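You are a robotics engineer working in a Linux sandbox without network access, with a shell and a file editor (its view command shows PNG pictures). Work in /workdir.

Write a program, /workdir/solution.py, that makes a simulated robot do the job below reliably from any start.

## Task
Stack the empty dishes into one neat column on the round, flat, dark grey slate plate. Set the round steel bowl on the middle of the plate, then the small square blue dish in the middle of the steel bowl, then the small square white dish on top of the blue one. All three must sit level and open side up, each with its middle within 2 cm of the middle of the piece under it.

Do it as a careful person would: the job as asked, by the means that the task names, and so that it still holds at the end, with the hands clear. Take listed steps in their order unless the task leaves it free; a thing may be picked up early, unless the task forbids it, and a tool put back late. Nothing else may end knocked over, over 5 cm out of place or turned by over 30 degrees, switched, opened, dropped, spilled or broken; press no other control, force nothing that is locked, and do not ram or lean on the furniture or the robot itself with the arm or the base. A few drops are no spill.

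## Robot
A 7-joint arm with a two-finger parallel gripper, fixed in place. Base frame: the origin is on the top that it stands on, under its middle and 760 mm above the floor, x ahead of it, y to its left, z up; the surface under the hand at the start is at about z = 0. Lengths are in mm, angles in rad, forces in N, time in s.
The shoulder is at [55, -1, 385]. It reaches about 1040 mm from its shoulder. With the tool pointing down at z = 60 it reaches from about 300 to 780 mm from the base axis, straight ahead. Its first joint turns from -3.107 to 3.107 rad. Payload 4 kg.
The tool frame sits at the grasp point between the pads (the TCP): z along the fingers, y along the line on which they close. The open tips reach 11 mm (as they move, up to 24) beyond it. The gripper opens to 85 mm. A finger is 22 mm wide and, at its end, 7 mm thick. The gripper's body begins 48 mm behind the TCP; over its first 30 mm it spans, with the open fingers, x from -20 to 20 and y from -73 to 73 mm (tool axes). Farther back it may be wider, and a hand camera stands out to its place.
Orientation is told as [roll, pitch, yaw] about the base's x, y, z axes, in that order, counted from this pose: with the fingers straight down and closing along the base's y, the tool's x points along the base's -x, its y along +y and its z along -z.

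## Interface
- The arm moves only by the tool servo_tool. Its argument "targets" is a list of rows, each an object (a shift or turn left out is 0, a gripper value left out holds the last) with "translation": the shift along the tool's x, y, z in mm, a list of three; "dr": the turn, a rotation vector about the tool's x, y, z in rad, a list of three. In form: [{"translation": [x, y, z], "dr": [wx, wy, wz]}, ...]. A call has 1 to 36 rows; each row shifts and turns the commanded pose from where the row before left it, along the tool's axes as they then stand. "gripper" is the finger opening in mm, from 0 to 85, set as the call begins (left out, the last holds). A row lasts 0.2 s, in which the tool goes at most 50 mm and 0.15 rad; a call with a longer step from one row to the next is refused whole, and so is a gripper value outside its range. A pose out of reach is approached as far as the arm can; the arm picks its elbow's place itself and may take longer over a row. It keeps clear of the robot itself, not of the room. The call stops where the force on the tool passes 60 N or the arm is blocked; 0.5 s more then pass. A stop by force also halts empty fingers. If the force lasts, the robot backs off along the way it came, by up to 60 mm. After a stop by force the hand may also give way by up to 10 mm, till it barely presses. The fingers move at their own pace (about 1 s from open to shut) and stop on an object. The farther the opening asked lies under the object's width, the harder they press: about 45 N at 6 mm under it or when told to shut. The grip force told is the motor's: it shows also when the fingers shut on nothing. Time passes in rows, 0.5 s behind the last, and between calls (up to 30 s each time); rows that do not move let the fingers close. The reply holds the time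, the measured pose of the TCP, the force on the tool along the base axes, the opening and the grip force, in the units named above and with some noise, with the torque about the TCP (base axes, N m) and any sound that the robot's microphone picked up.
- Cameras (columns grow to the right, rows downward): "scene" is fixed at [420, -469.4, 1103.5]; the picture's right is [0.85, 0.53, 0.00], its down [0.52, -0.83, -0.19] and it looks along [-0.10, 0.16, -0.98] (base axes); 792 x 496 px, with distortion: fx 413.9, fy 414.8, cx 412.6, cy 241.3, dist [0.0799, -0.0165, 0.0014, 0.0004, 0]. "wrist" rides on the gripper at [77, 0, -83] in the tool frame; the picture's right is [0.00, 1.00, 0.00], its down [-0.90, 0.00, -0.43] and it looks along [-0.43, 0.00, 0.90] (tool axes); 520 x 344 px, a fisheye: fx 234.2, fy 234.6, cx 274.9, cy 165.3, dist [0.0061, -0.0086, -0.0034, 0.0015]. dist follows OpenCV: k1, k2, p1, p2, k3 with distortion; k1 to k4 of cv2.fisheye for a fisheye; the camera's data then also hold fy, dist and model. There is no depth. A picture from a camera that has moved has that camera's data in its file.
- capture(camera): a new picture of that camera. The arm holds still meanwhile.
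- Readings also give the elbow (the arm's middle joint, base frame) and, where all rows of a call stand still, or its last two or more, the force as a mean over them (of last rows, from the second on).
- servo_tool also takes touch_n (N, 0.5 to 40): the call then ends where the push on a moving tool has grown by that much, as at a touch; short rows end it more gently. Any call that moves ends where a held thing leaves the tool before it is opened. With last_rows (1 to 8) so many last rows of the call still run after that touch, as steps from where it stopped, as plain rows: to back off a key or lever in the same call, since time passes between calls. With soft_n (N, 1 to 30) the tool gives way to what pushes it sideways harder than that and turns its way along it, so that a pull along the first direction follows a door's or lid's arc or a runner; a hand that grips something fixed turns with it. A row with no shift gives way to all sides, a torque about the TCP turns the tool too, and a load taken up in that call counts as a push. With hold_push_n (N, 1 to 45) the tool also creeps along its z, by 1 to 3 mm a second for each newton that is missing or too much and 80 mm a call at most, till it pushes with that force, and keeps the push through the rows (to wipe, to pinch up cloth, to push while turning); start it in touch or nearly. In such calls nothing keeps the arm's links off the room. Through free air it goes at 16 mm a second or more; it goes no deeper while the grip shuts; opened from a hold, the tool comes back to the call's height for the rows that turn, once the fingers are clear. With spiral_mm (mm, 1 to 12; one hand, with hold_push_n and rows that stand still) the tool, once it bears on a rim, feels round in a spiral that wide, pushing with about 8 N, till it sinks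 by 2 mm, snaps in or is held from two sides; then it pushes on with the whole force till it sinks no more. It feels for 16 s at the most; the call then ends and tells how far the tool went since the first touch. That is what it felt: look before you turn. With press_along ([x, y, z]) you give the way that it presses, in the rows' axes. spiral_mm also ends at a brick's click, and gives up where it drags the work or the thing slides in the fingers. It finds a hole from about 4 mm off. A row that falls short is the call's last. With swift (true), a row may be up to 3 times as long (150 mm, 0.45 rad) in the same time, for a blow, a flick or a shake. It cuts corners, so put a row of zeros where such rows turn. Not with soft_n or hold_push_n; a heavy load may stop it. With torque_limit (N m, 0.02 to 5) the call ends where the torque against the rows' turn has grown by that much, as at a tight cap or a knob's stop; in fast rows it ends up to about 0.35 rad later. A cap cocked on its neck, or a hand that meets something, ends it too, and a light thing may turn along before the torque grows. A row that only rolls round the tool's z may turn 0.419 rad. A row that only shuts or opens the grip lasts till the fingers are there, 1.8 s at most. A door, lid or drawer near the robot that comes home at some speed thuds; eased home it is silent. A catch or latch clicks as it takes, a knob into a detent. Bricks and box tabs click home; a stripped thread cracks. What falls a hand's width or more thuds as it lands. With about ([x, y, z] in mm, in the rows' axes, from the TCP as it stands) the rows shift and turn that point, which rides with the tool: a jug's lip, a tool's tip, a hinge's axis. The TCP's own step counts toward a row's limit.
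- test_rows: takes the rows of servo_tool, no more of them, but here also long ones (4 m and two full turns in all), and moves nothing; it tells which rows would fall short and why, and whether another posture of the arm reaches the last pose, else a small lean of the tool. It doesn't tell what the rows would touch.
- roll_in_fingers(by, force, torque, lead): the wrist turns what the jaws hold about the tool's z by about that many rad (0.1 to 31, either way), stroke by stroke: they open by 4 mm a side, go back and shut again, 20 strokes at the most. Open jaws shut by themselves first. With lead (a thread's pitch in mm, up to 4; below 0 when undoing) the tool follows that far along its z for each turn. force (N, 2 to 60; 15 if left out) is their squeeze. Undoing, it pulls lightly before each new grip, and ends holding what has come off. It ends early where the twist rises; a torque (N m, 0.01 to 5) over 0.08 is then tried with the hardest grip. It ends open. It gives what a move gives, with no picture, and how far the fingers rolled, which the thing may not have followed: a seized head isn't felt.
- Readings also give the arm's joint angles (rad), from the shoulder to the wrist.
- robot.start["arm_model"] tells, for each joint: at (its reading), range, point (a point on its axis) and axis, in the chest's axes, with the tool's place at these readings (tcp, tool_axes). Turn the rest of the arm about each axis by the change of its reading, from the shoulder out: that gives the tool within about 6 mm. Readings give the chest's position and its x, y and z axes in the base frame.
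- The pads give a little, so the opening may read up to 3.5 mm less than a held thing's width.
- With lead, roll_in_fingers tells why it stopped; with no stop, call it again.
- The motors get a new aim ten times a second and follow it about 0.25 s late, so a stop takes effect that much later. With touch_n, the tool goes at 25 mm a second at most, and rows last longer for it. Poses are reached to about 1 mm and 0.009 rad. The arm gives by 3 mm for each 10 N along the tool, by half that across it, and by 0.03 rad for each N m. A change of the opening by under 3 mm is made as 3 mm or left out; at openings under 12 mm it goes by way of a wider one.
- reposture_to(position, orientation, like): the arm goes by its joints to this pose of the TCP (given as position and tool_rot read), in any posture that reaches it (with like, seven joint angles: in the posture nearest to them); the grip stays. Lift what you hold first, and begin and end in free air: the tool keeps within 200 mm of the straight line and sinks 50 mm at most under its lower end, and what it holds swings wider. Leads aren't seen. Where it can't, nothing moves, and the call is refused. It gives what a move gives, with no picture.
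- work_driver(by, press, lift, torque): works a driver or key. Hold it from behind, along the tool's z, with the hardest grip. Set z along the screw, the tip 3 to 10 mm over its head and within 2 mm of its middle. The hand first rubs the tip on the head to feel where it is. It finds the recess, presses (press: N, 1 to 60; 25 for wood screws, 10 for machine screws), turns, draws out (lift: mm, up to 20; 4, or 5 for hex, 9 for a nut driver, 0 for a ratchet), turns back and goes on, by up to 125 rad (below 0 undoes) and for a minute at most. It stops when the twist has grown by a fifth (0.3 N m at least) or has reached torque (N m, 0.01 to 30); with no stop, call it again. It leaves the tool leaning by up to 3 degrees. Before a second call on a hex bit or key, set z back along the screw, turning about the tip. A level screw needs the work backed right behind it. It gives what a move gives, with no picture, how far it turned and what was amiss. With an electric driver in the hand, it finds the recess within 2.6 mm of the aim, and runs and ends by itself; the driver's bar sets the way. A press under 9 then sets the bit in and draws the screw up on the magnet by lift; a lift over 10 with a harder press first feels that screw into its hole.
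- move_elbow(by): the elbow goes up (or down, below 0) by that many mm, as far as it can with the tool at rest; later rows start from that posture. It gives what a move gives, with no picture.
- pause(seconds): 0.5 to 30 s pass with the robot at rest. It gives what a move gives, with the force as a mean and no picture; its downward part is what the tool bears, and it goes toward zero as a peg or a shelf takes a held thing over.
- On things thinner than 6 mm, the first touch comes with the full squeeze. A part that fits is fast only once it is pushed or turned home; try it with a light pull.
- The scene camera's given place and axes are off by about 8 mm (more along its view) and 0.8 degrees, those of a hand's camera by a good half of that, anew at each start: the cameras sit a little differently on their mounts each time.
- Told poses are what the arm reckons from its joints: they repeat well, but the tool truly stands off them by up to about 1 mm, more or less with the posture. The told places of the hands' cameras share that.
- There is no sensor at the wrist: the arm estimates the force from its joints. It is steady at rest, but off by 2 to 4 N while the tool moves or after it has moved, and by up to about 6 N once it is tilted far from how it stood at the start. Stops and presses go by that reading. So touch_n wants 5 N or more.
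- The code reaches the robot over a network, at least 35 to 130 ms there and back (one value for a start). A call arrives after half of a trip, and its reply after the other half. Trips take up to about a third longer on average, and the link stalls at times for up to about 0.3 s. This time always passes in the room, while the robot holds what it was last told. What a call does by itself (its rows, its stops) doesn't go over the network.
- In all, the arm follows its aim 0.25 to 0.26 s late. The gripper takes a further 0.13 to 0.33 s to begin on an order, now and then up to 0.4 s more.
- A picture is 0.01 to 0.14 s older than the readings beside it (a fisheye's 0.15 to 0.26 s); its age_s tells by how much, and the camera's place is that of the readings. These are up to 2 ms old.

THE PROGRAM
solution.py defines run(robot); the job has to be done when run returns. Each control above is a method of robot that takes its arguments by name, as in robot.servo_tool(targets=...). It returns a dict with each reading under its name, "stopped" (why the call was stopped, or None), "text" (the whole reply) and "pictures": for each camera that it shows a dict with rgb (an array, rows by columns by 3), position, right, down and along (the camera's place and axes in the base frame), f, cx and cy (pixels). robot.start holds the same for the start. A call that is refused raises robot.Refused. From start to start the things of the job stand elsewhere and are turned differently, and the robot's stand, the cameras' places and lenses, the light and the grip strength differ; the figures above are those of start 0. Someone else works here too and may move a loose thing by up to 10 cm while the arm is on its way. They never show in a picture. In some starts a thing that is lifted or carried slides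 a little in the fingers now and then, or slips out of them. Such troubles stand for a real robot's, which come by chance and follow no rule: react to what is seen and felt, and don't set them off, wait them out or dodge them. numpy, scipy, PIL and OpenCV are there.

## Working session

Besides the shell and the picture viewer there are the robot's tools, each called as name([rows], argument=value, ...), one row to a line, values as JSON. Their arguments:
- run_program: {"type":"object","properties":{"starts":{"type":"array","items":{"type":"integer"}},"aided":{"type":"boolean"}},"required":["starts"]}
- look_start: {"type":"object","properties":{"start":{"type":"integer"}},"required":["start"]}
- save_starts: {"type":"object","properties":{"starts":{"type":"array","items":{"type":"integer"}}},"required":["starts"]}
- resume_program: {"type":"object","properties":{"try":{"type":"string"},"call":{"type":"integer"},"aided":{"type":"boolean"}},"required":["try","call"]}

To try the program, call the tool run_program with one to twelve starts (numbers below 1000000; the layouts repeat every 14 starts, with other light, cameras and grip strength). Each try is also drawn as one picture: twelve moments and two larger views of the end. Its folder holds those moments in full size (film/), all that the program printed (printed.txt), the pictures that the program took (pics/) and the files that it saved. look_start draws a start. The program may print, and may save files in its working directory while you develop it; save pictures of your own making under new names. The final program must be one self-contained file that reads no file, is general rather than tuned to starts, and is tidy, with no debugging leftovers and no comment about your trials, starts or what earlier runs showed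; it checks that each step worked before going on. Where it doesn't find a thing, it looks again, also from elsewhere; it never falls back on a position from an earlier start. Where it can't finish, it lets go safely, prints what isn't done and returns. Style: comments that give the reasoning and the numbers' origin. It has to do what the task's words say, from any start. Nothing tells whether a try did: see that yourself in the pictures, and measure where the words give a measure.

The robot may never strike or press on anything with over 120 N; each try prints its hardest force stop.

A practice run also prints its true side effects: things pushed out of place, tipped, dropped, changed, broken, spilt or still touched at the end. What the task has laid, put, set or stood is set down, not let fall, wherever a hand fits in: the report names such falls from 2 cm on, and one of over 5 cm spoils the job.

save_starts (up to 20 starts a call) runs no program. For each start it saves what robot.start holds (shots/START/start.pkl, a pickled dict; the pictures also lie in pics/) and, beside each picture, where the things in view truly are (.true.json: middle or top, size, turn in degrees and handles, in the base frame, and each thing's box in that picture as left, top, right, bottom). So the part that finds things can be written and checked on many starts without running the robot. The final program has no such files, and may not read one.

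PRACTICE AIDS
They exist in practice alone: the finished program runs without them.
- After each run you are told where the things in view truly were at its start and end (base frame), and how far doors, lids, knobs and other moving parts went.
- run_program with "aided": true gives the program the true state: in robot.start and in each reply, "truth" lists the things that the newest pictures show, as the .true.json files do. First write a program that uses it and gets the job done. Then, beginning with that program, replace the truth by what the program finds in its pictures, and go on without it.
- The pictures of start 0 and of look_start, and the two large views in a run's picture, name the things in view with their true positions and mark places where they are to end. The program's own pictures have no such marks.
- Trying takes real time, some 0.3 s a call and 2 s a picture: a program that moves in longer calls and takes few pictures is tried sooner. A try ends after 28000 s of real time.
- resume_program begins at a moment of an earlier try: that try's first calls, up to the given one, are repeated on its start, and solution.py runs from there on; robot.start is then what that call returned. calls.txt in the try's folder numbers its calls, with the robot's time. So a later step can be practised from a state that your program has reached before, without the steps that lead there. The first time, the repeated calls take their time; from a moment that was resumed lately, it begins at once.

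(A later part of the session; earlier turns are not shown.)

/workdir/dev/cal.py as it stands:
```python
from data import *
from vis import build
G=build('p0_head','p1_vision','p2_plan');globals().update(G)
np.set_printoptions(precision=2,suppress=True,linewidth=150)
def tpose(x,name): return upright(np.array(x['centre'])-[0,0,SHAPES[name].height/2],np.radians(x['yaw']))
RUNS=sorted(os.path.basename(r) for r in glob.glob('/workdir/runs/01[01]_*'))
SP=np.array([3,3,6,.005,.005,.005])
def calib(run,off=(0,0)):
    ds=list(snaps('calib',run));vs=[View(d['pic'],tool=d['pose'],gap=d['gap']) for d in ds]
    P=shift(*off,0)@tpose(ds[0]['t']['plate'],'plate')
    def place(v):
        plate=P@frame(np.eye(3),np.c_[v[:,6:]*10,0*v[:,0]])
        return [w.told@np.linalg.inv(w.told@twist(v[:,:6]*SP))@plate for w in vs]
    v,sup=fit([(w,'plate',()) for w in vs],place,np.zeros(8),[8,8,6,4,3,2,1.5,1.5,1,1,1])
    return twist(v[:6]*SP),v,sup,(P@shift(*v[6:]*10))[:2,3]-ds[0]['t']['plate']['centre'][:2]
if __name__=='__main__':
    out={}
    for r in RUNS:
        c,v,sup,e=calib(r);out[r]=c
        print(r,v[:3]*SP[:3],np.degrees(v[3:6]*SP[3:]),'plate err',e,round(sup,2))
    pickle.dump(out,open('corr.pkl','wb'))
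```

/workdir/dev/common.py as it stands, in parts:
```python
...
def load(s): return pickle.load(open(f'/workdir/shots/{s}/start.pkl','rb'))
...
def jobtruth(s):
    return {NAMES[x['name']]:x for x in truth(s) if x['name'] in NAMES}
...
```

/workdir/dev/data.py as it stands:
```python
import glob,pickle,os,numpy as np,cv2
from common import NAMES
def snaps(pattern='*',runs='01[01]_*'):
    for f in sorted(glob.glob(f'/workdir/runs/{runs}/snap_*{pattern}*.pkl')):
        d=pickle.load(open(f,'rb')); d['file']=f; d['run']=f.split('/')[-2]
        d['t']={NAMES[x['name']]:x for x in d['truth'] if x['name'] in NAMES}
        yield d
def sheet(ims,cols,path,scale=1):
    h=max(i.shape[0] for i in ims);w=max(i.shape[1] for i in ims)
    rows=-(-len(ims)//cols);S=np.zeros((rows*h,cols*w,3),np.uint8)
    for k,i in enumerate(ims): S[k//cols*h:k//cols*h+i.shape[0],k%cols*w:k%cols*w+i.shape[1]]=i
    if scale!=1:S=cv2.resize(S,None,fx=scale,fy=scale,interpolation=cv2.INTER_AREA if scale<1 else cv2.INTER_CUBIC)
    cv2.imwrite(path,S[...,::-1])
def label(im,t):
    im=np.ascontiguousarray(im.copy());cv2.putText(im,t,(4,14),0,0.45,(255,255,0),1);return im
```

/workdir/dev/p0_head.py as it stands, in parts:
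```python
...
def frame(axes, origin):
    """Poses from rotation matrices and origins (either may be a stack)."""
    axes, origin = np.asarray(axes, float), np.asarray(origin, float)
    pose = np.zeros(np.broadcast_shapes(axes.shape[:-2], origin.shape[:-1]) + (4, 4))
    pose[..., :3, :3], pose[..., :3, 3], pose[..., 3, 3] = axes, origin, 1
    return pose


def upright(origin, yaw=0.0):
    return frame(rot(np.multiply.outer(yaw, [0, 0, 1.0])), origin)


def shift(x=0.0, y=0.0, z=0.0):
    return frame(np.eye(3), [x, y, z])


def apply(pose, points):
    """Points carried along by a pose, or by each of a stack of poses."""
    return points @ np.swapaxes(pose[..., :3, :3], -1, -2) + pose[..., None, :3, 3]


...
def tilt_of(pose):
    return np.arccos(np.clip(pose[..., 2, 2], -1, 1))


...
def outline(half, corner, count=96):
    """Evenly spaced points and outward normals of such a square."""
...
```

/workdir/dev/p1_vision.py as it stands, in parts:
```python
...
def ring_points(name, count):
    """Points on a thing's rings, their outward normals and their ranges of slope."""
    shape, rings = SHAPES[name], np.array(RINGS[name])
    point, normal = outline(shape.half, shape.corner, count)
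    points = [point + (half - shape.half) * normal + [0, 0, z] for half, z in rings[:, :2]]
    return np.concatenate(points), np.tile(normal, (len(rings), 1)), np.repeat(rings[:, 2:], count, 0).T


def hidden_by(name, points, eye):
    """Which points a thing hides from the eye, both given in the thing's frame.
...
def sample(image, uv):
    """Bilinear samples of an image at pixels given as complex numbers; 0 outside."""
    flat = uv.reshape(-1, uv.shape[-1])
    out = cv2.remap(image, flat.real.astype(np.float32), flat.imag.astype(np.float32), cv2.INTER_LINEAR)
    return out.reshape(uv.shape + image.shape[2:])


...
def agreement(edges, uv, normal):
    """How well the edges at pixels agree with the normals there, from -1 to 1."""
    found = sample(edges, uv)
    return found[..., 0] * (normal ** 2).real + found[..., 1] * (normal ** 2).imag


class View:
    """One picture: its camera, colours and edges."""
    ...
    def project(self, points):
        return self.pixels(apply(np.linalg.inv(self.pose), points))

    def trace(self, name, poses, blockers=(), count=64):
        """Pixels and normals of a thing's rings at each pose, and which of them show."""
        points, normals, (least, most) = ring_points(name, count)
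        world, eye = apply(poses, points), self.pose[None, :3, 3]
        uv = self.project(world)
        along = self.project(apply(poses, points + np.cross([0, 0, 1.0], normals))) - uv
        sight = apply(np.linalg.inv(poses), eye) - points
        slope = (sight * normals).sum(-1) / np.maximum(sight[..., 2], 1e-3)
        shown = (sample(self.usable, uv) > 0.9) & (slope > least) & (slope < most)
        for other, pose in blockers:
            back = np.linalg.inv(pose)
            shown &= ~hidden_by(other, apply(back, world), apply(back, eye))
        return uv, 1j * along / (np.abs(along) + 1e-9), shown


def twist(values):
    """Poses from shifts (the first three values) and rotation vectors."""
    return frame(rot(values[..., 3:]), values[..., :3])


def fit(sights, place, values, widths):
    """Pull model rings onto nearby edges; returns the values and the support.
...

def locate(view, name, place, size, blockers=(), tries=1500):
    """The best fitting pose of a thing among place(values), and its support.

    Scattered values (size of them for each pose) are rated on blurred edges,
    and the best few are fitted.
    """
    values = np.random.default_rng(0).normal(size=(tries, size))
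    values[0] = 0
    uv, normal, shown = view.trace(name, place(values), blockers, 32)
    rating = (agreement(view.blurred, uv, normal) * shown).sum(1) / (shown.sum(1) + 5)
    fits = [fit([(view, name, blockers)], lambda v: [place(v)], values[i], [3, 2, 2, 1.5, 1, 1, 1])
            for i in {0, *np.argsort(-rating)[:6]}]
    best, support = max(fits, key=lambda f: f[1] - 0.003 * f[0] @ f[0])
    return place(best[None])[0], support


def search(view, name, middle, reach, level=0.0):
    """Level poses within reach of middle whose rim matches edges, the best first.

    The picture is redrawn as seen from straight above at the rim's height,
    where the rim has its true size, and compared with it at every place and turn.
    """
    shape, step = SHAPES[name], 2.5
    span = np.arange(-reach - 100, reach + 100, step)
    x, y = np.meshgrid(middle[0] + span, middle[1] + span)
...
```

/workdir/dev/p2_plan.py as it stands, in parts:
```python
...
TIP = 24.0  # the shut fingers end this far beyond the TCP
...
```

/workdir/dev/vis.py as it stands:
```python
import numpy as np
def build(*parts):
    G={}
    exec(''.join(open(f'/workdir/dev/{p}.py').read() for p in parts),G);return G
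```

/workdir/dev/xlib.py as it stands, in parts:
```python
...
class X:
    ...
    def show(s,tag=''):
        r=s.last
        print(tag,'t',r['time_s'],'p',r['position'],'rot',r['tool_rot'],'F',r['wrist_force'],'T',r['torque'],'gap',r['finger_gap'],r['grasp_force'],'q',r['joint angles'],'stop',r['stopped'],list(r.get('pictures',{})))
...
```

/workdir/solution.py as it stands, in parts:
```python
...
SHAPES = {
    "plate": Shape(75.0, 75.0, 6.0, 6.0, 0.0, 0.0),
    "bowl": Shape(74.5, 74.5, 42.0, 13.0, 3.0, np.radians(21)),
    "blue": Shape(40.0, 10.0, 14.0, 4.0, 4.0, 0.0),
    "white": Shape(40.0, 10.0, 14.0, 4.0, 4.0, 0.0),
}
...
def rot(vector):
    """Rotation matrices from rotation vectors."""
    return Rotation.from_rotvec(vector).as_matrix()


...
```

```bash
cd /workdir/dev; cat > col.py <<'E'
from cal import *
corr=pickle.load(open('corr.pkl','rb'))
def band(v,name,P,offs,z,bl=()):
    sh=SHAPES[name];pt,n=outline(sh.half,sh.corner,48)
    q=apply(P,np.concatenate([pt+o*n+[0,0,z] for o in offs]));uv=v.project(q)[None]
    ok=sample(v.usable,uv)[0]>.9
    for o,p in bl:
        b=np.linalg.inv(p);ok&=~hidden_by(o,apply(b,q),apply(b,v.pose[None,:3,3]))
    return np.median(sample(v.colour,uv)[0][ok],0) if ok.sum()>20 else np.full(3,np.nan)
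ref={};res={}
for d in snaps():
    if d['pic']['model']!='fisheye': continue
    v=View(d['pic'],corr[d['run']],d['pose'],d['gap']);T={k:tpose(x,k) for k,x in d['t'].items()}
    if d['tag']=='calib':
        ref.setdefault(d['run'],[]).append((band(v,'plate',T['plate'],[12,20],0),band(v,'plate',T['plate'],[-20,-40],6)));continue
    g=np.mean(ref[d['run']],0)
    for name in('blue','white'):
        if name not in T or np.linalg.norm(T[name][:3,3]-v.pose[:3,3])>330: continue
        if name=='blue' and d['tag'] in('after_white','final','low_white'):continue
        bl=[(k,p) for k,p in T.items() if k!=name]
        where='held' if d['held']==name else 'table' if T[name][2,3]<2 else 'stack'
        w=band(v,name,T[name],[-2],14,bl);i=band(v,name,T[name],[-12,-20,-28],4,bl);o=band(v,name,T[name],[12,20],0)
        res.setdefault((name,where),[]).append(np.r_[(w-g[0])[:2],(i-g[0])[:2],(w-o)[:2],(i-o)[:2]])
for r in ref: print(r,np.array(ref[r]).reshape(3,6)[:,[0,1,3,4]].ravel())
for k,a in res.items():
    print(k,len(a),'wall-ref, in-ref, wall-local, in-local');print(np.nanpercentile(a,[0,5,50,95,100],axis=0))
E
python col.py
```

```text
010_start0 [5.16 0.1  4.5  0.18 5.14 0.1  4.45 0.15 5.15 0.09 4.47 0.14]
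010_start11 [5.09 0.05 4.47 0.12 5.04 0.05 4.35 0.1  5.05 0.06 4.39 0.14]
010_start4 [5.04 0.14 4.45 0.23 4.9  0.11 4.35 0.21 5.03 0.14 4.47 0.21]
010_start7 [4.94 0.09 4.28 0.17 4.88 0.09 4.22 0.14 4.93 0.08 4.27 0.14]
011_start2 [5.16 0.1  4.51 0.16 4.99 0.09 4.31 0.13 5.06 0.08 4.39 0.12]
011_start3 [4.92 0.03 4.28 0.09 4.9  0.02 4.23 0.07 4.84 0.02 4.17 0.08]
011_start5 [5.02 0.08 4.36 0.14 4.92 0.09 4.23 0.12 4.97 0.1  4.27 0.14]
011_start6 [4.93 0.07 4.27 0.13 4.93 0.06 4.23 0.12 4.9  0.08 4.22 0.13]
011_start8 [5.09 0.11 4.44 0.18 5.11 0.09 4.42 0.15 5.1  0.08 4.43 0.14]
011_start9 [4.8  0.08 4.14 0.14 4.76 0.07 4.08 0.12 4.83 0.06 4.16 0.11]
('blue', 'table') 37 wall-ref, in-ref, wall-local, in-local
[[-0.6  -0.21 -0.48 -0.17 -0.39 -0.3  -0.34 -0.27]
 [-0.48 -0.2  -0.47 -0.16 -0.37 -0.28 -0.34 -0.24]
 [-0.28 -0.1  -0.27 -0.09 -0.15 -0.09 -0.16 -0.08]
 [-0.15 -0.05 -0.15  0.02 -0.03 -0.03 -0.04  0.01]
 [-0.12 -0.03 -0.11  0.06 -0.02 -0.02 -0.01  0.07]]
('blue', 'held') 35 wall-ref, in-ref, wall-local, in-local
[[-0.7  -0.24 -0.58 -0.19 -0.51 -0.49 -0.38 -0.54]
 [-0.66 -0.2  -0.54 -0.17 -0.43 -0.48 -0.35 -0.36]
 [-0.35 -0.11 -0.38 -0.1  -0.07 -0.21 -0.08 -0.26]
 [-0.08 -0.02 -0.24 -0.03  0.26 -0.09  0.2  -0.07]
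 [ 0.01 -0.01 -0.21 -0.01  0.4  -0.06  0.29 -0.02]]
('white', 'table') 74 wall-ref, in-ref, wall-local, in-local
[[-0.53  0.04 -0.18  0.14 -0.43  0.01 -0.08  0.1 ]
 [-0.22  0.08 -0.1   0.16 -0.13  0.05  0.07  0.12]
 [ 0.1   0.17  0.06  0.23  0.15  0.12  0.14  0.2 ]
 [ 0.23  0.22  0.23  0.3   0.28  0.19  0.34  0.25]
 [ 0.3   0.31  0.25  0.34  0.34  0.23  0.51  0.31]]
('blue', 'stack') 49 wall-ref, in-ref, wall-local, in-local
[[-0.59 -0.19 -1.1  -0.29 -0.25 -0.52 -0.89 -0.57]
 [-0.58 -0.15 -0.81 -0.24 -0.24 -0.48 -0.54 -0.54]
 [-0.35 -0.07 -0.33 -0.11 -0.02 -0.38  0.02 -0.42]
 [-0.18  0.02 -0.22  0.01  0.42 -0.24  0.4  -0.23]
 [-0.15  0.05 -0.13  0.03  0.51 -0.22  0.43 -0.22]]
('white', 'held') 35 wall-ref, in-ref, wall-local, in-local
[[-0.38  0.05 -0.2   0.13 -0.16 -0.12 -0.1  -0.11]
 [-0.32  0.05 -0.17  0.16 -0.03 -0.08 -0.03 -0.02]
 [-0.01  0.18 -0.03  0.21  0.25  0.05  0.27  0.11]
 [ 0.21  0.25  0.17  0.29  0.75  0.2   0.79  0.21]
 [ 0.29  0.29  0.26  0.3   0.9   0.21  0.89  0.23]]
('white', 'stack') 22 wall-ref, in-ref, wall-local, in-local
[[-0.07  0.14 -0.09  0.15  0.15 -0.19  0.13 -0.22]
 [-0.05  0.15 -0.06  0.16  0.21 -0.18  0.17 -0.21]
 [ 0.06  0.18  0.08  0.23  0.44 -0.1   0.45 -0.08]
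 [ 0.21  0.23  0.17  0.36  0.75  0.08  0.76  0.23]
 [ 0.25  0.25  0.18  0.37  0.82  0.13  0.81  0.23]]
```

```bash
cd /workdir/dev; cat > sc3.py <<'E'
from sc2 import *
T={s:jobtruth(s) for s in range(80)}
for r in R:
    w=[k for k,x in T[r['s']].items() if np.linalg.norm(r['P'][:2,3]-x['centre'][:2])<(35 if r['s']!=2 else 50)];r['who']=w[0] if w else None
    r['in']=r['di']+r['co'];r['w']=r['dw']+r['co']
grey={r['s']:r['in'] for r in R if r['name']=='plate' and r['who']=='plate' and r['rank']<2}
def like(r,name):
    d=(r['in']+r['w'])/2-grey[r['s']] if name in('blue','white') else r['in']-grey[r['s']]
    if name=='plate': return (-r['di'][0]-0.3)/0.3
    if name=='bowl': return (d[0]-0.15)/.3
    return (d[1]+.25*(d[0]-.5))/.15*(1 if name=='white' else -1)
for name in['plate','bowl','blue','white']:
    c=[r for r in R if r['name']==(name if name!='white' else 'blue')]
    for r in c: r['like']=like(r,name);r['rate']=r['sup']+r['sc']/2-r['mo'][0]-r['mo'][1]*.5+.15*min(r['like']-.5,0)*2
    tr=[max([r for r in c if r['s']==s and r['who']==name],key=lambda r:r['rate']) for s in range(80) if any(r['s']==s and r['who']==name for r in c)]
    fa=[max([r for r in c if r['s']==s and r['who']!=name],key=lambda r:r['rate']) for s in range(80)]
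    print(name,'like',np.percentile([r['like'] for r in tr],[0,5,50,100]))
    print(' true',[(r['s'],round(float(r['rate']),2)) for r in sorted(tr,key=lambda r:r['rate'])[:9]])
    print(' false',[(r['s'],r['who'],round(float(r['rate']),2),r['P'][:2,3].round().tolist()) for r in sorted(fa,key=lambda r:-r['rate'])[:7]])
E
python sc3.py; python - <<'E'
from data import *
from common import *
ims=[]
for s in [4,7,32,35,54,60,79,10,38]:
    p=load(s)['pictures']['scene'];im=p['rgb'].copy()
    for k,x in jobtruth(s).items():
        u=project(p,x['centre']);cv2.circle(im,(int(u[0]),int(u[1])),30,(255,0,255),1)
    ims.append(label(im,str(s)))
sheet(ims,3,'/tmp/s.png',.75)
E
```

```text
plate like [0.97 1.02 1.11 1.29]
 true [(77, 0.58), (7, 0.81), (56, 0.84), (27, 0.85), (35, 0.88), (17, 0.88), (31, 0.92), (1, 0.93), (22, 0.94)]
 false [(51, 'bowl', 0.55, [653.0, -603.0]), (65, None, 0.44, [-326.0, -9.0]), (26, None, 0.43, [57.0, -361.0]), (59, None, 0.42, [635.0, 784.0]), (39, 'bowl', 0.4, [761.0, 685.0]), (11, 'bowl', 0.39, [745.0, 700.0]), (53, None, 0.39, [774.0, 704.0])]
bowl like [0.54 0.67 1.56 2.95]
 true [(21, 0.36), (42, 0.56), (18, 0.6), (63, 0.6), (3, 0.6), (14, 0.62), (4, 0.63), (17, 0.64), (13, 0.65)]
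 false [(47, 'plate', 0.51, [341.0, 268.0]), (59, 'plate', 0.49, [250.0, -388.0]), (75, 'plate', 0.47, [331.0, 267.0]), (25, 'plate', 0.46, [559.0, 521.0]), (39, 'plate', 0.45, [560.0, 512.0]), (18, 'plate', 0.45, [287.0, -81.0]), (26, 'plate', 0.45, [474.0, 437.0])]
blue like [0.56 0.67 1.13 1.83]
 true [(36, 0.44), (66, 0.51), (38, 0.54), (10, 0.56), (51, 0.57), (67, 0.58), (50, 0.59), (15, 0.6), (57, 0.62)]
 false [(2, 'white', 0.55, [367.0, -290.0]), (22, 'white', 0.55, [241.0, -178.0]), (65, None, 0.53, [-637.0, -269.0]), (59, None, 0.52, [885.0, 280.0]), (0, None, 0.52, [-647.0, -274.0]), (14, 'white', 0.51, [194.0, -85.0]), (52, None, 0.51, [1045.0, -190.0])]
white like [0.45 0.67 1.14 1.79]
 true [(35, 0.05), (49, 0.38), (77, 0.43), (79, 0.49), (60, 0.64), (4, 0.67), (32, 0.67), (54, 0.67), (44, 0.67)]
 false [(77, None, 0.61, [402.0, -791.0]), (30, None, 0.57, [659.0, -902.0]), (43, None, 0.51, [708.0, 368.0]), (79, None, 0.5, [351.0, -633.0]), (75, None, 0.48, [630.0, 338.0]), (65, None, 0.48, [353.0, -645.0]), (16, None, 0.48, [253.0, -571.0])]
```

View /tmp/s.png

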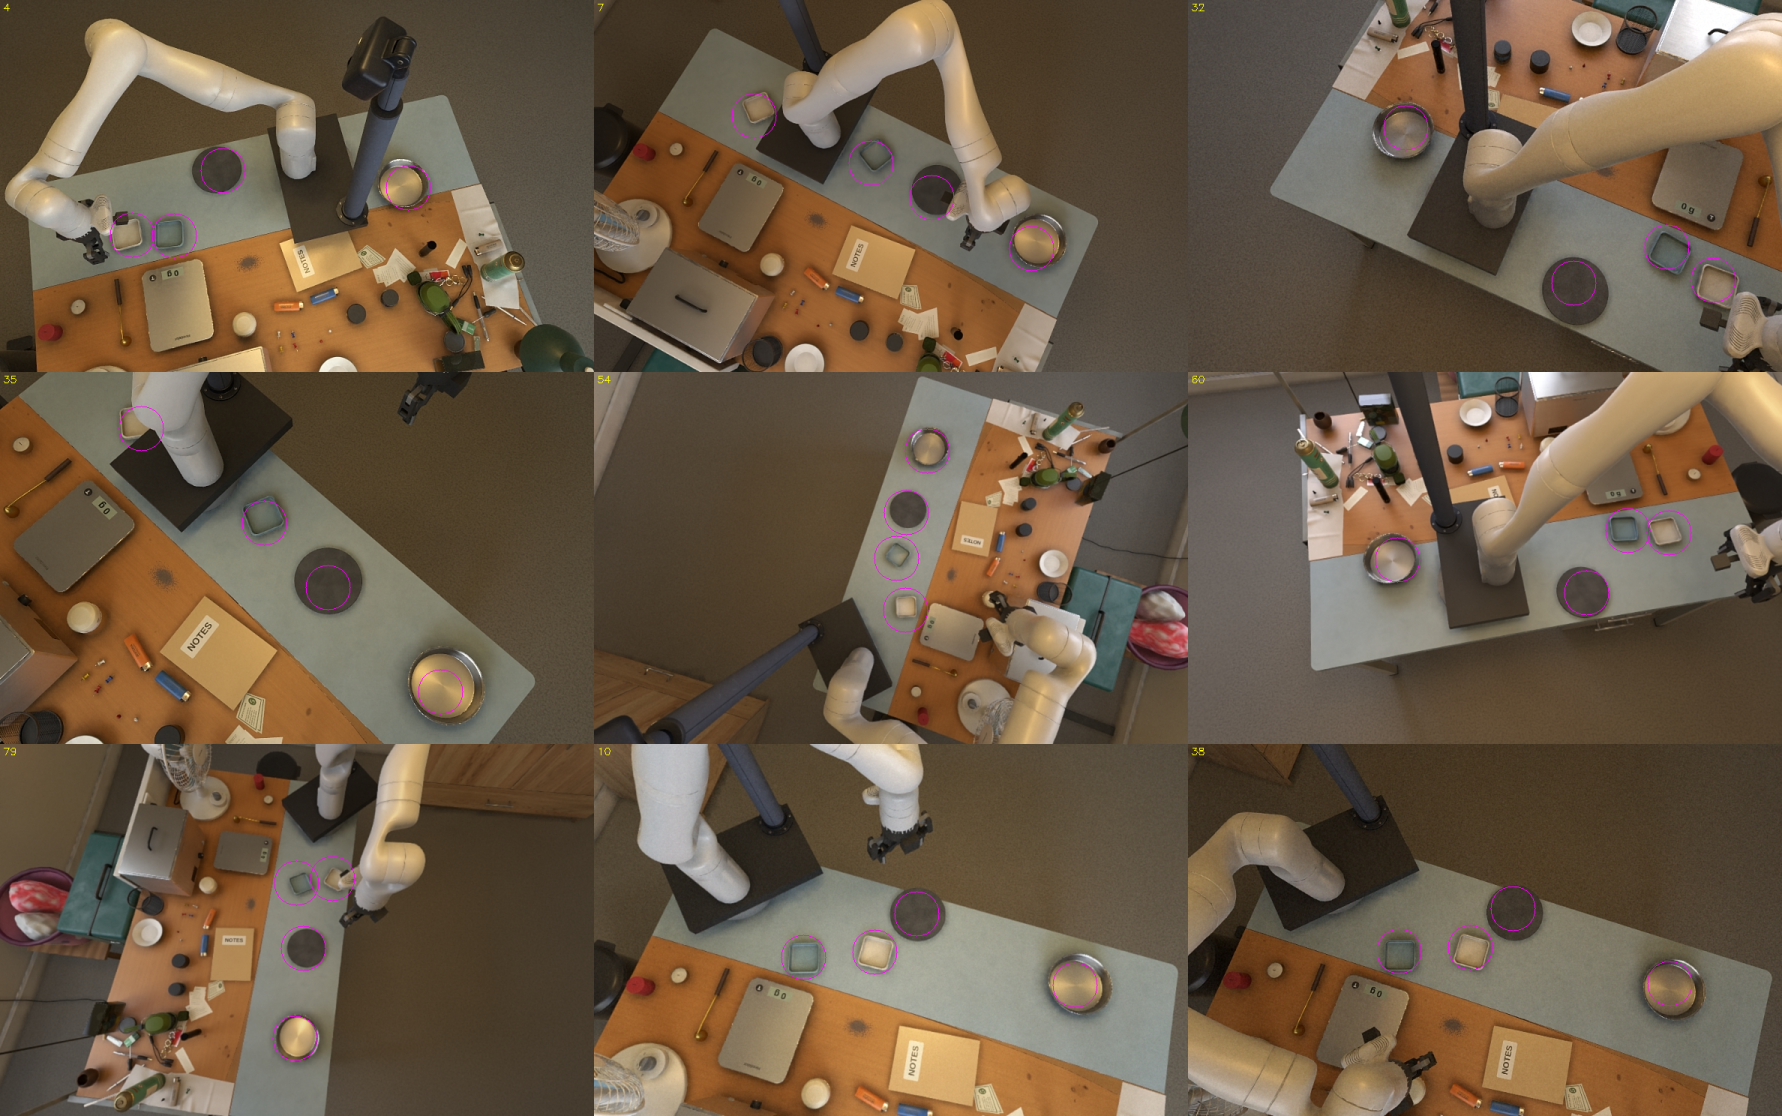

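```bash
cd /workdir/dev; cat >> sc3.py <<'E'
print('-----')
ground={r['s']:r['co'] for r in R if r['name']=='plate' and r['who']=='plate' and r['rank']<2}
for name in['plate','bowl','blue','white']:
    c=[r for r in R if r['name']==(name if name!='white' else 'blue')]
    for r in c:
        r['like']=like(r,name);g=ground[r['s']] if name!='plate' else r['co']
        r['share']=np.mean(np.exp(-.5*(((r['outs'][0]-g)/[.35,.15,.04])**2).sum(1))*r['outs'][1])
        r['rate']=r['sup']+r['sc']/2+.5*r['share']-(9 if r['like']<.25 else 0)
    tr=[max([r for r in c if r['s']==s and r['who']==name],key=lambda r:r['rate']) for s in range(80) if any(r['s']==s and r['who']==name for r in c)]
    fa=[max([r for r in c if r['s']==s and r['who']!=name],key=lambda r:r['rate']) for s in range(80)]
    print(name,'share',np.percentile([r['share'] for r in tr],[0,5,50,100]))
    print(' true',[(r['s'],round(float(r['rate']),2)) for r in sorted(tr,key=lambda r:r['rate'])[:9]])
    print(' false',[(r['s'],r['who'],round(float(r['rate']),2),r['P'][:2,3].round().tolist()) for r in sorted(fa,key=lambda r:-r['rate'])[:5]])
E
python sc3.py | sed -n '/-----/,$p'
```

```text
-----
plate share [0.6  0.7  0.95 0.98]
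 true [(77, 0.96), (7, 1.26), (56, 1.29), (27, 1.31), (17, 1.33), (38, 1.34), (31, 1.37), (35, 1.38), (24, 1.39)]
 false [(65, None, 0.79, [-326.0, -9.0]), (26, None, 0.76, [57.0, -361.0]), (79, None, 0.69, [-282.0, 0.0]), (52, None, 0.69, [40.0, -332.0]), (59, None, 0.68, [635.0, 784.0])]
bowl share [0.2  0.39 0.63 0.73]
 true [(21, 0.66), (4, 0.98), (42, 1.0), (18, 1.0), (3, 1.01), (63, 1.04), (2, 1.04), (14, 1.04), (38, 1.07)]
 false [(16, 'white', 0.66, [335.0, -236.0]), (69, None, 0.65, [273.0, 11.0]), (34, None, 0.64, [319.0, 78.0]), (11, None, 0.63, [704.0, 695.0]), (17, 'blue', 0.63, [622.0, -520.0])]
blue share [0.49 0.52 0.79 0.89]
 true [(36, 0.89), (38, 0.98), (10, 1.02), (50, 1.02), (66, 1.03), (15, 1.04), (27, 1.04), (67, 1.04), (51, 1.05)]
 false [(65, None, 0.89, [-637.0, -269.0]), (75, None, 0.86, [240.0, -701.0]), (0, None, 0.86, [-647.0, -274.0]), (22, None, 0.83, [702.0, -863.0]), (60, None, 0.8, [-150.0, 113.0])]
white share [0.39 0.47 0.73 0.88]
 true [(35, 0.61), (49, 0.75), (77, 0.82), (79, 0.91), (32, 1.06), (4, 1.09), (75, 1.1), (60, 1.1), (44, 1.14)]
 false [(7, None, 0.88, [836.0, -167.0]), (11, None, 0.85, [920.0, 671.0]), (25, None, 0.8, [542.0, -425.0]), (77, None, 0.79, [811.0, -186.0]), (20, None, 0.79, [1132.0, -191.0])]
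```

```bash
cd /workdir/dev; python - <<'E'
s=open('p1_vision.py').read()
a=s.index('def locate(')
b=s.index('def search(')
search=s[b:]
s=s[:a]+'''def about(pose, spread, pivot=None):
    """A placing function: pose, shifted and turned by spread in the pivot's frame."""
    pivot = pose if pivot is None else pivot
    return lambda values: pivot @ twist(values * spread) @ np.linalg.inv(pivot) @ pose


def fallen(middle):
    """A placing function for a thing that fell at middle and may lean on another.

    Its low edge rests on the table or at most some 35 mm higher, on the stack.
    """
    def place(values):
        lean = values[:, 3:5] * 0.35
        height = np.abs(values[:, 2]) * 18 + 40 * np.sin(np.linalg.norm(lean, axis=1))
        origin = np.c_[middle + values[:, :2] * 30, height]
        return frame(rot(np.c_[lean, 0 * height]), origin) @ upright([0, 0, 0], values[:, 5] * 0.6)
    return place


def locate(views, name, place, blockers=(), rounds=1, tries=600):
    """The pose among place(values) that fits the views best, and its support.

    Scattered values are rated on blurred edges; in further rounds the best
    tenth of them is scattered again, more narrowly. The best few are fitted.
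    """
    random = np.random.default_rng(0)
    values = random.normal(size=(tries, 6))
    for scatter in np.geomspace(0.4, 0.05, rounds):
        rating, poses = 0, place(values)
        for view in views:
            uv, normal, shown = view.trace(name, poses, blockers, 32)
            rating += (agreement(view.blurred, uv, normal) * shown).sum(1) / (shown.sum(1) + 10)
        best = values[np.argsort(-rating)[:tries // 10]]
        values = np.repeat(best, 10, 0) + scatter * random.normal(size=values.shape)
    fits = [fit([(view, name, blockers) for view in views], lambda v: [place(v)] * len(views),
                start, [3, 2, 2, 1.5, 1, 1, 1]) for start in [np.zeros(6), *best[:6]]]
    values, support = max(fits, key=lambda f: f[1] - 0.003 * f[0] @ f[0])
    return place(values[None])[0], support


'''+search+'''def colours(view, name, pose, offsets, z, blockers=()):
    """The colours that show on outlines at offsets from a thing's rim, at height z."""
    shape = SHAPES[name]
    point, normal = outline(shape.half, shape.corner, 48)
    points = apply(pose, np.concatenate([point + offset * normal + [0, 0, z] for offset in offsets]))
    uv = view.project(points)
    return sample(view.colour, uv)[view.shows(points, uv, blockers)]


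def inside_colour(view, name, pose, blockers=()):
    shape = SHAPES[name]
    seen = colours(view, name, pose, shape.half * np.array([-0.1, -0.3, -0.6]), shape.floor, blockers)
    return np.median(seen, 0) if len(seen) > 10 else np.full(3, np.nan)


def around_colours(view, name, pose, blockers=()):
    return colours(view, name, pose, [12, 20], 0, blockers)


def palette_of(view, plate):
    """A camera's colours of the grey plate and of the top around it."""
    return inside_colour(view, "plate", plate), np.median(around_colours(view, "plate", plate), 0)


def suits(view, name, pose, palette, blockers=()):
    """Whether the colours at a pose are the thing's own.

    The plate is 0.6 darker than the top around it (in log units). Against its
    grey, the bowl is 0.3 or more lighter, and the warmth below is about -0.2
    on the blue dish and +0.2 on the white one.
    """
    inside = inside_colour(view, name, pose, blockers)
    if name == "plate":
        around = around_colours(view, name, pose, blockers)
        return len(around) > 10 and np.median(around[:, 0]) - inside[0] > 0.3
    light, red, _ = inside - palette[0]
    warmth = red + 0.25 * (light - 0.5)
    return {"bowl": light > 0.15, "blue": warmth < 0, "white": warmth > 0}[name]


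def survey(view, name, palette):
    """The likeliest pose of a thing anywhere in the arm's reach, and its rating.

    Edges count most; standing on a top like that around the plate counts too,
    which sets the thing apart from look-alikes among the desk's clutter.
    """
    best = None, 0.0
    for score, pose in search(view, name, [0, 0], 1150)[:12]:
        place = about(pose, [3, 3, 0, 0, 0, 0.05])
        values, support = fit([(view, name, ())], lambda v: [place(v)], np.zeros(6), [1.5, 1, 1])
        pose = place(values)
        around = around_colours(view, name, pose)
        if len(around) > 10 and suits(view, name, pose, palette):
            ground = np.median(around, 0) if name == "plate" else palette[1]
            alike = np.exp(-0.5 * (((around - ground) / [0.35, 0.15, 0.04]) ** 2).sum(1)).sum() / 96
            best = max(best, (pose, support + (score + alike) / 2), key=lambda b: b[1])
    return best


'''
a=s.index('    def trace(');b=s.index('def twist')
s=s[:a]+'''    def shows(self, points, uv, blockers):
        """Which points are in the picture and hidden by none of blockers, a list of (name, pose)."""
        shown = sample(self.usable, uv) > 0.9
        for name, pose in blockers:
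            back = np.linalg.inv(pose)
            shown &= ~hidden_by(name, apply(back, points), apply(back, self.pose[None, :3, 3]))
        return shown

    def trace(self, name, poses, blockers, count=64):
        """Pixels and normals of a thing's rings at each pose, and which of them show."""
        points, normals, (least, most) = ring_points(name, count)
        world = apply(poses, points)
        uv = self.project(world)
        along = self.project(apply(poses, points + np.cross([0, 0, 1.0], normals))) - uv
        sight = apply(np.linalg.inv(poses), self.pose[None, :3, 3]) - points
        slope = (sight * normals).sum(-1) / np.maximum(sight[..., 2], 1e-3)
        shown = self.shows(world, uv, blockers) & (slope > least) & (slope < most)
        return uv, 1j * along / (np.abs(along) + 1e-9), shown


'''+s[b:]
open('p1_vision.py','w').write(s)
E
cat > ev2.py <<'E'
from cal import *
corr=pickle.load(open('corr.pkl','rb'))
off={r:calib(r)[3] for r in RUNS}
res={};nominal={}
for d in snaps():
    kind,*nm=d['tag'].split('_');nm=nm[0] if nm else 'white'
    if d['pic']['model']!='fisheye' or kind not in('lifted','over','low','after','final','look') or nm not in d['t']: continue
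    v=View(d['pic'],corr[d['run']],d['pose'],d['gap']);x=d['t'][nm]
    T={k:shift(*off[d['run']],0)@tpose(x,k) for k,x in d['t'].items()}
    if d['held']:
        if kind=='lifted': nominal[d['run']]=np.linalg.inv(d['pose'])@T[nm]
        g=d['pose']@nominal[d['run']]
        Q,sup=locate([v],nm,about(g,[2.5,.7,3,.03,.06,.02],d['pose']@shift(z=TIP-4)),(),2,1000)
    else:
        Q,sup=locate([v],nm,about(T[nm],[2,2,3,.08,.08,.03]),[(k,p) for k,p in T.items() if k!=nm],2,1000)
    e=(Q@shift(z=SHAPES[nm].height/2))[:3,3]-x['centre']-np.r_[off[d['run']],0];et=np.degrees(tilt_of(Q))-x['tilt']
    res.setdefault((kind,nm),[]).append([np.linalg.norm(e[:2]),e[2],et,sup])
    if np.linalg.norm(e[:2])>3 or abs(et)>3.5: print(d['file'][14:],e,'tilt',x['tilt'],round(et,1),round(sup,2))
for k,a in sorted(res.items()):
    a=np.array(a);print(k,len(a),'xy rms %.1f max %.1f z mean %.1f max %.1f tilt mean %.1f max %.1f sup min %.2f'%(np.sqrt((a[:,0]**2).mean()),a[:,0].max(),a[:,1].mean(),abs(a[:,1]).max(),a[:,2].mean(),abs(a[:,2]).max(),a[:,3].min()))
E
time python ev2.py
```

```text
010_start0/snap_12_over_blue.pkl [206.96 -89.26  53.36] tilt 0 1.6 0.08
010_start11/snap_16_look_blue.pkl [-0.39  0.15 -4.48] tilt 0 4.1 0.48
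010_start4/snap_20_over_blue.pkl [-0.63  0.78  3.65] tilt 7 -4.7 0.35
010_start4/snap_29_after_white.pkl [ 0.87 -1.31  0.96] tilt 0 3.6 0.59
010_start4/snap_30_final.pkl [ 0.29 -1.12  0.47] tilt 0 3.7 0.53
010_start7/snap_17_lifted_white.pkl [-2.03 -2.57  0.36] tilt 1 0.1 0.38
011_start3/snap_34_lifted_white.pkl [ 0.21 -1.04  0.37] tilt 5 -4.8 0.43
011_start3/snap_35_over_white.pkl [ 1.41 -0.79  2.26] tilt 5 -4.7 0.47
011_start3/snap_38_low_white.pkl [ 0.66 -0.91  1.41] tilt 5 -3.5 0.46
011_start5/snap_12_look_blue.pkl [-1.51  2.28 -0.54] tilt 0 4.6 0.48
011_start6/snap_12_look_blue.pkl [-1.06  0.37 -2.39] tilt 0 5.0 0.48
('after', 'blue') 9 xy rms 0.8 max 1.4 z mean -0.4 max 1.8 tilt mean 1.6 max 2.7 sup min 0.50
('after', 'bowl') 10 xy rms 1.0 max 1.9 z mean -0.3 max 1.3 tilt mean 0.7 max 1.2 sup min 0.55
('after', 'white') 9 xy rms 0.9 max 1.6 z mean 0.3 max 2.9 tilt mean 1.3 max 3.6 sup min 0.48
('final', 'white') 9 xy rms 1.0 max 1.6 z mean 0.4 max 1.4 tilt mean 1.1 max 3.7 sup min 0.48
('lifted', 'blue') 11 xy rms 0.6 max 0.9 z mean -0.4 max 2.0 tilt mean 0.8 max 2.2 sup min 0.39
('lifted', 'bowl') 12 xy rms 1.2 max 2.7 z mean 0.6 max 5.0 tilt mean 0.1 max 1.1 sup min 0.47
('lifted', 'white') 11 xy rms 1.2 max 3.3 z mean 0.4 max 1.5 tilt mean 0.1 max 4.8 sup min 0.36
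('look', 'blue') 11 xy rms 1.2 max 2.7 z mean -1.5 max 4.5 tilt mean 2.8 max 5.0 sup min 0.42
('look', 'bowl') 14 xy rms 1.0 max 1.7 z mean -0.1 max 1.0 tilt mean 0.8 max 1.4 sup min 0.55
('look', 'white') 11 xy rms 0.9 max 1.9 z mean 0.1 max 1.6 tilt mean 0.5 max 2.7 sup min 0.49
('low', 'blue') 6 xy rms 0.9 max 1.5 z mean 0.4 max 1.5 tilt mean -0.0 max 2.8 sup min 0.39
('low', 'bowl') 6 xy rms 1.8 max 2.4 z mean 1.3 max 2.3 tilt mean -0.3 max 1.2 sup min 0.47
('low', 'white') 6 xy rms 0.9 max 1.6 z mean 1.2 max 2.0 tilt mean -0.1 max 3.5 sup min 0.36
('over', 'blue') 10 xy rms 71.3 max 225.4 z mean 6.0 max 53.4 tilt mean -0.2 max 4.7 sup min 0.08
('over', 'bowl') 10 xy rms 1.6 max 2.3 z mean 1.1 max 2.3 tilt mean 0.2 max 1.1 sup min 0.39
('over', 'white') 9 xy rms 0.9 max 1.6 z mean 0.7 max 2.3 tilt mean 0.2 max 4.7 sup min 0.38
real	0m41.811s
user	0m41.758s
sys	0m0.608s
```

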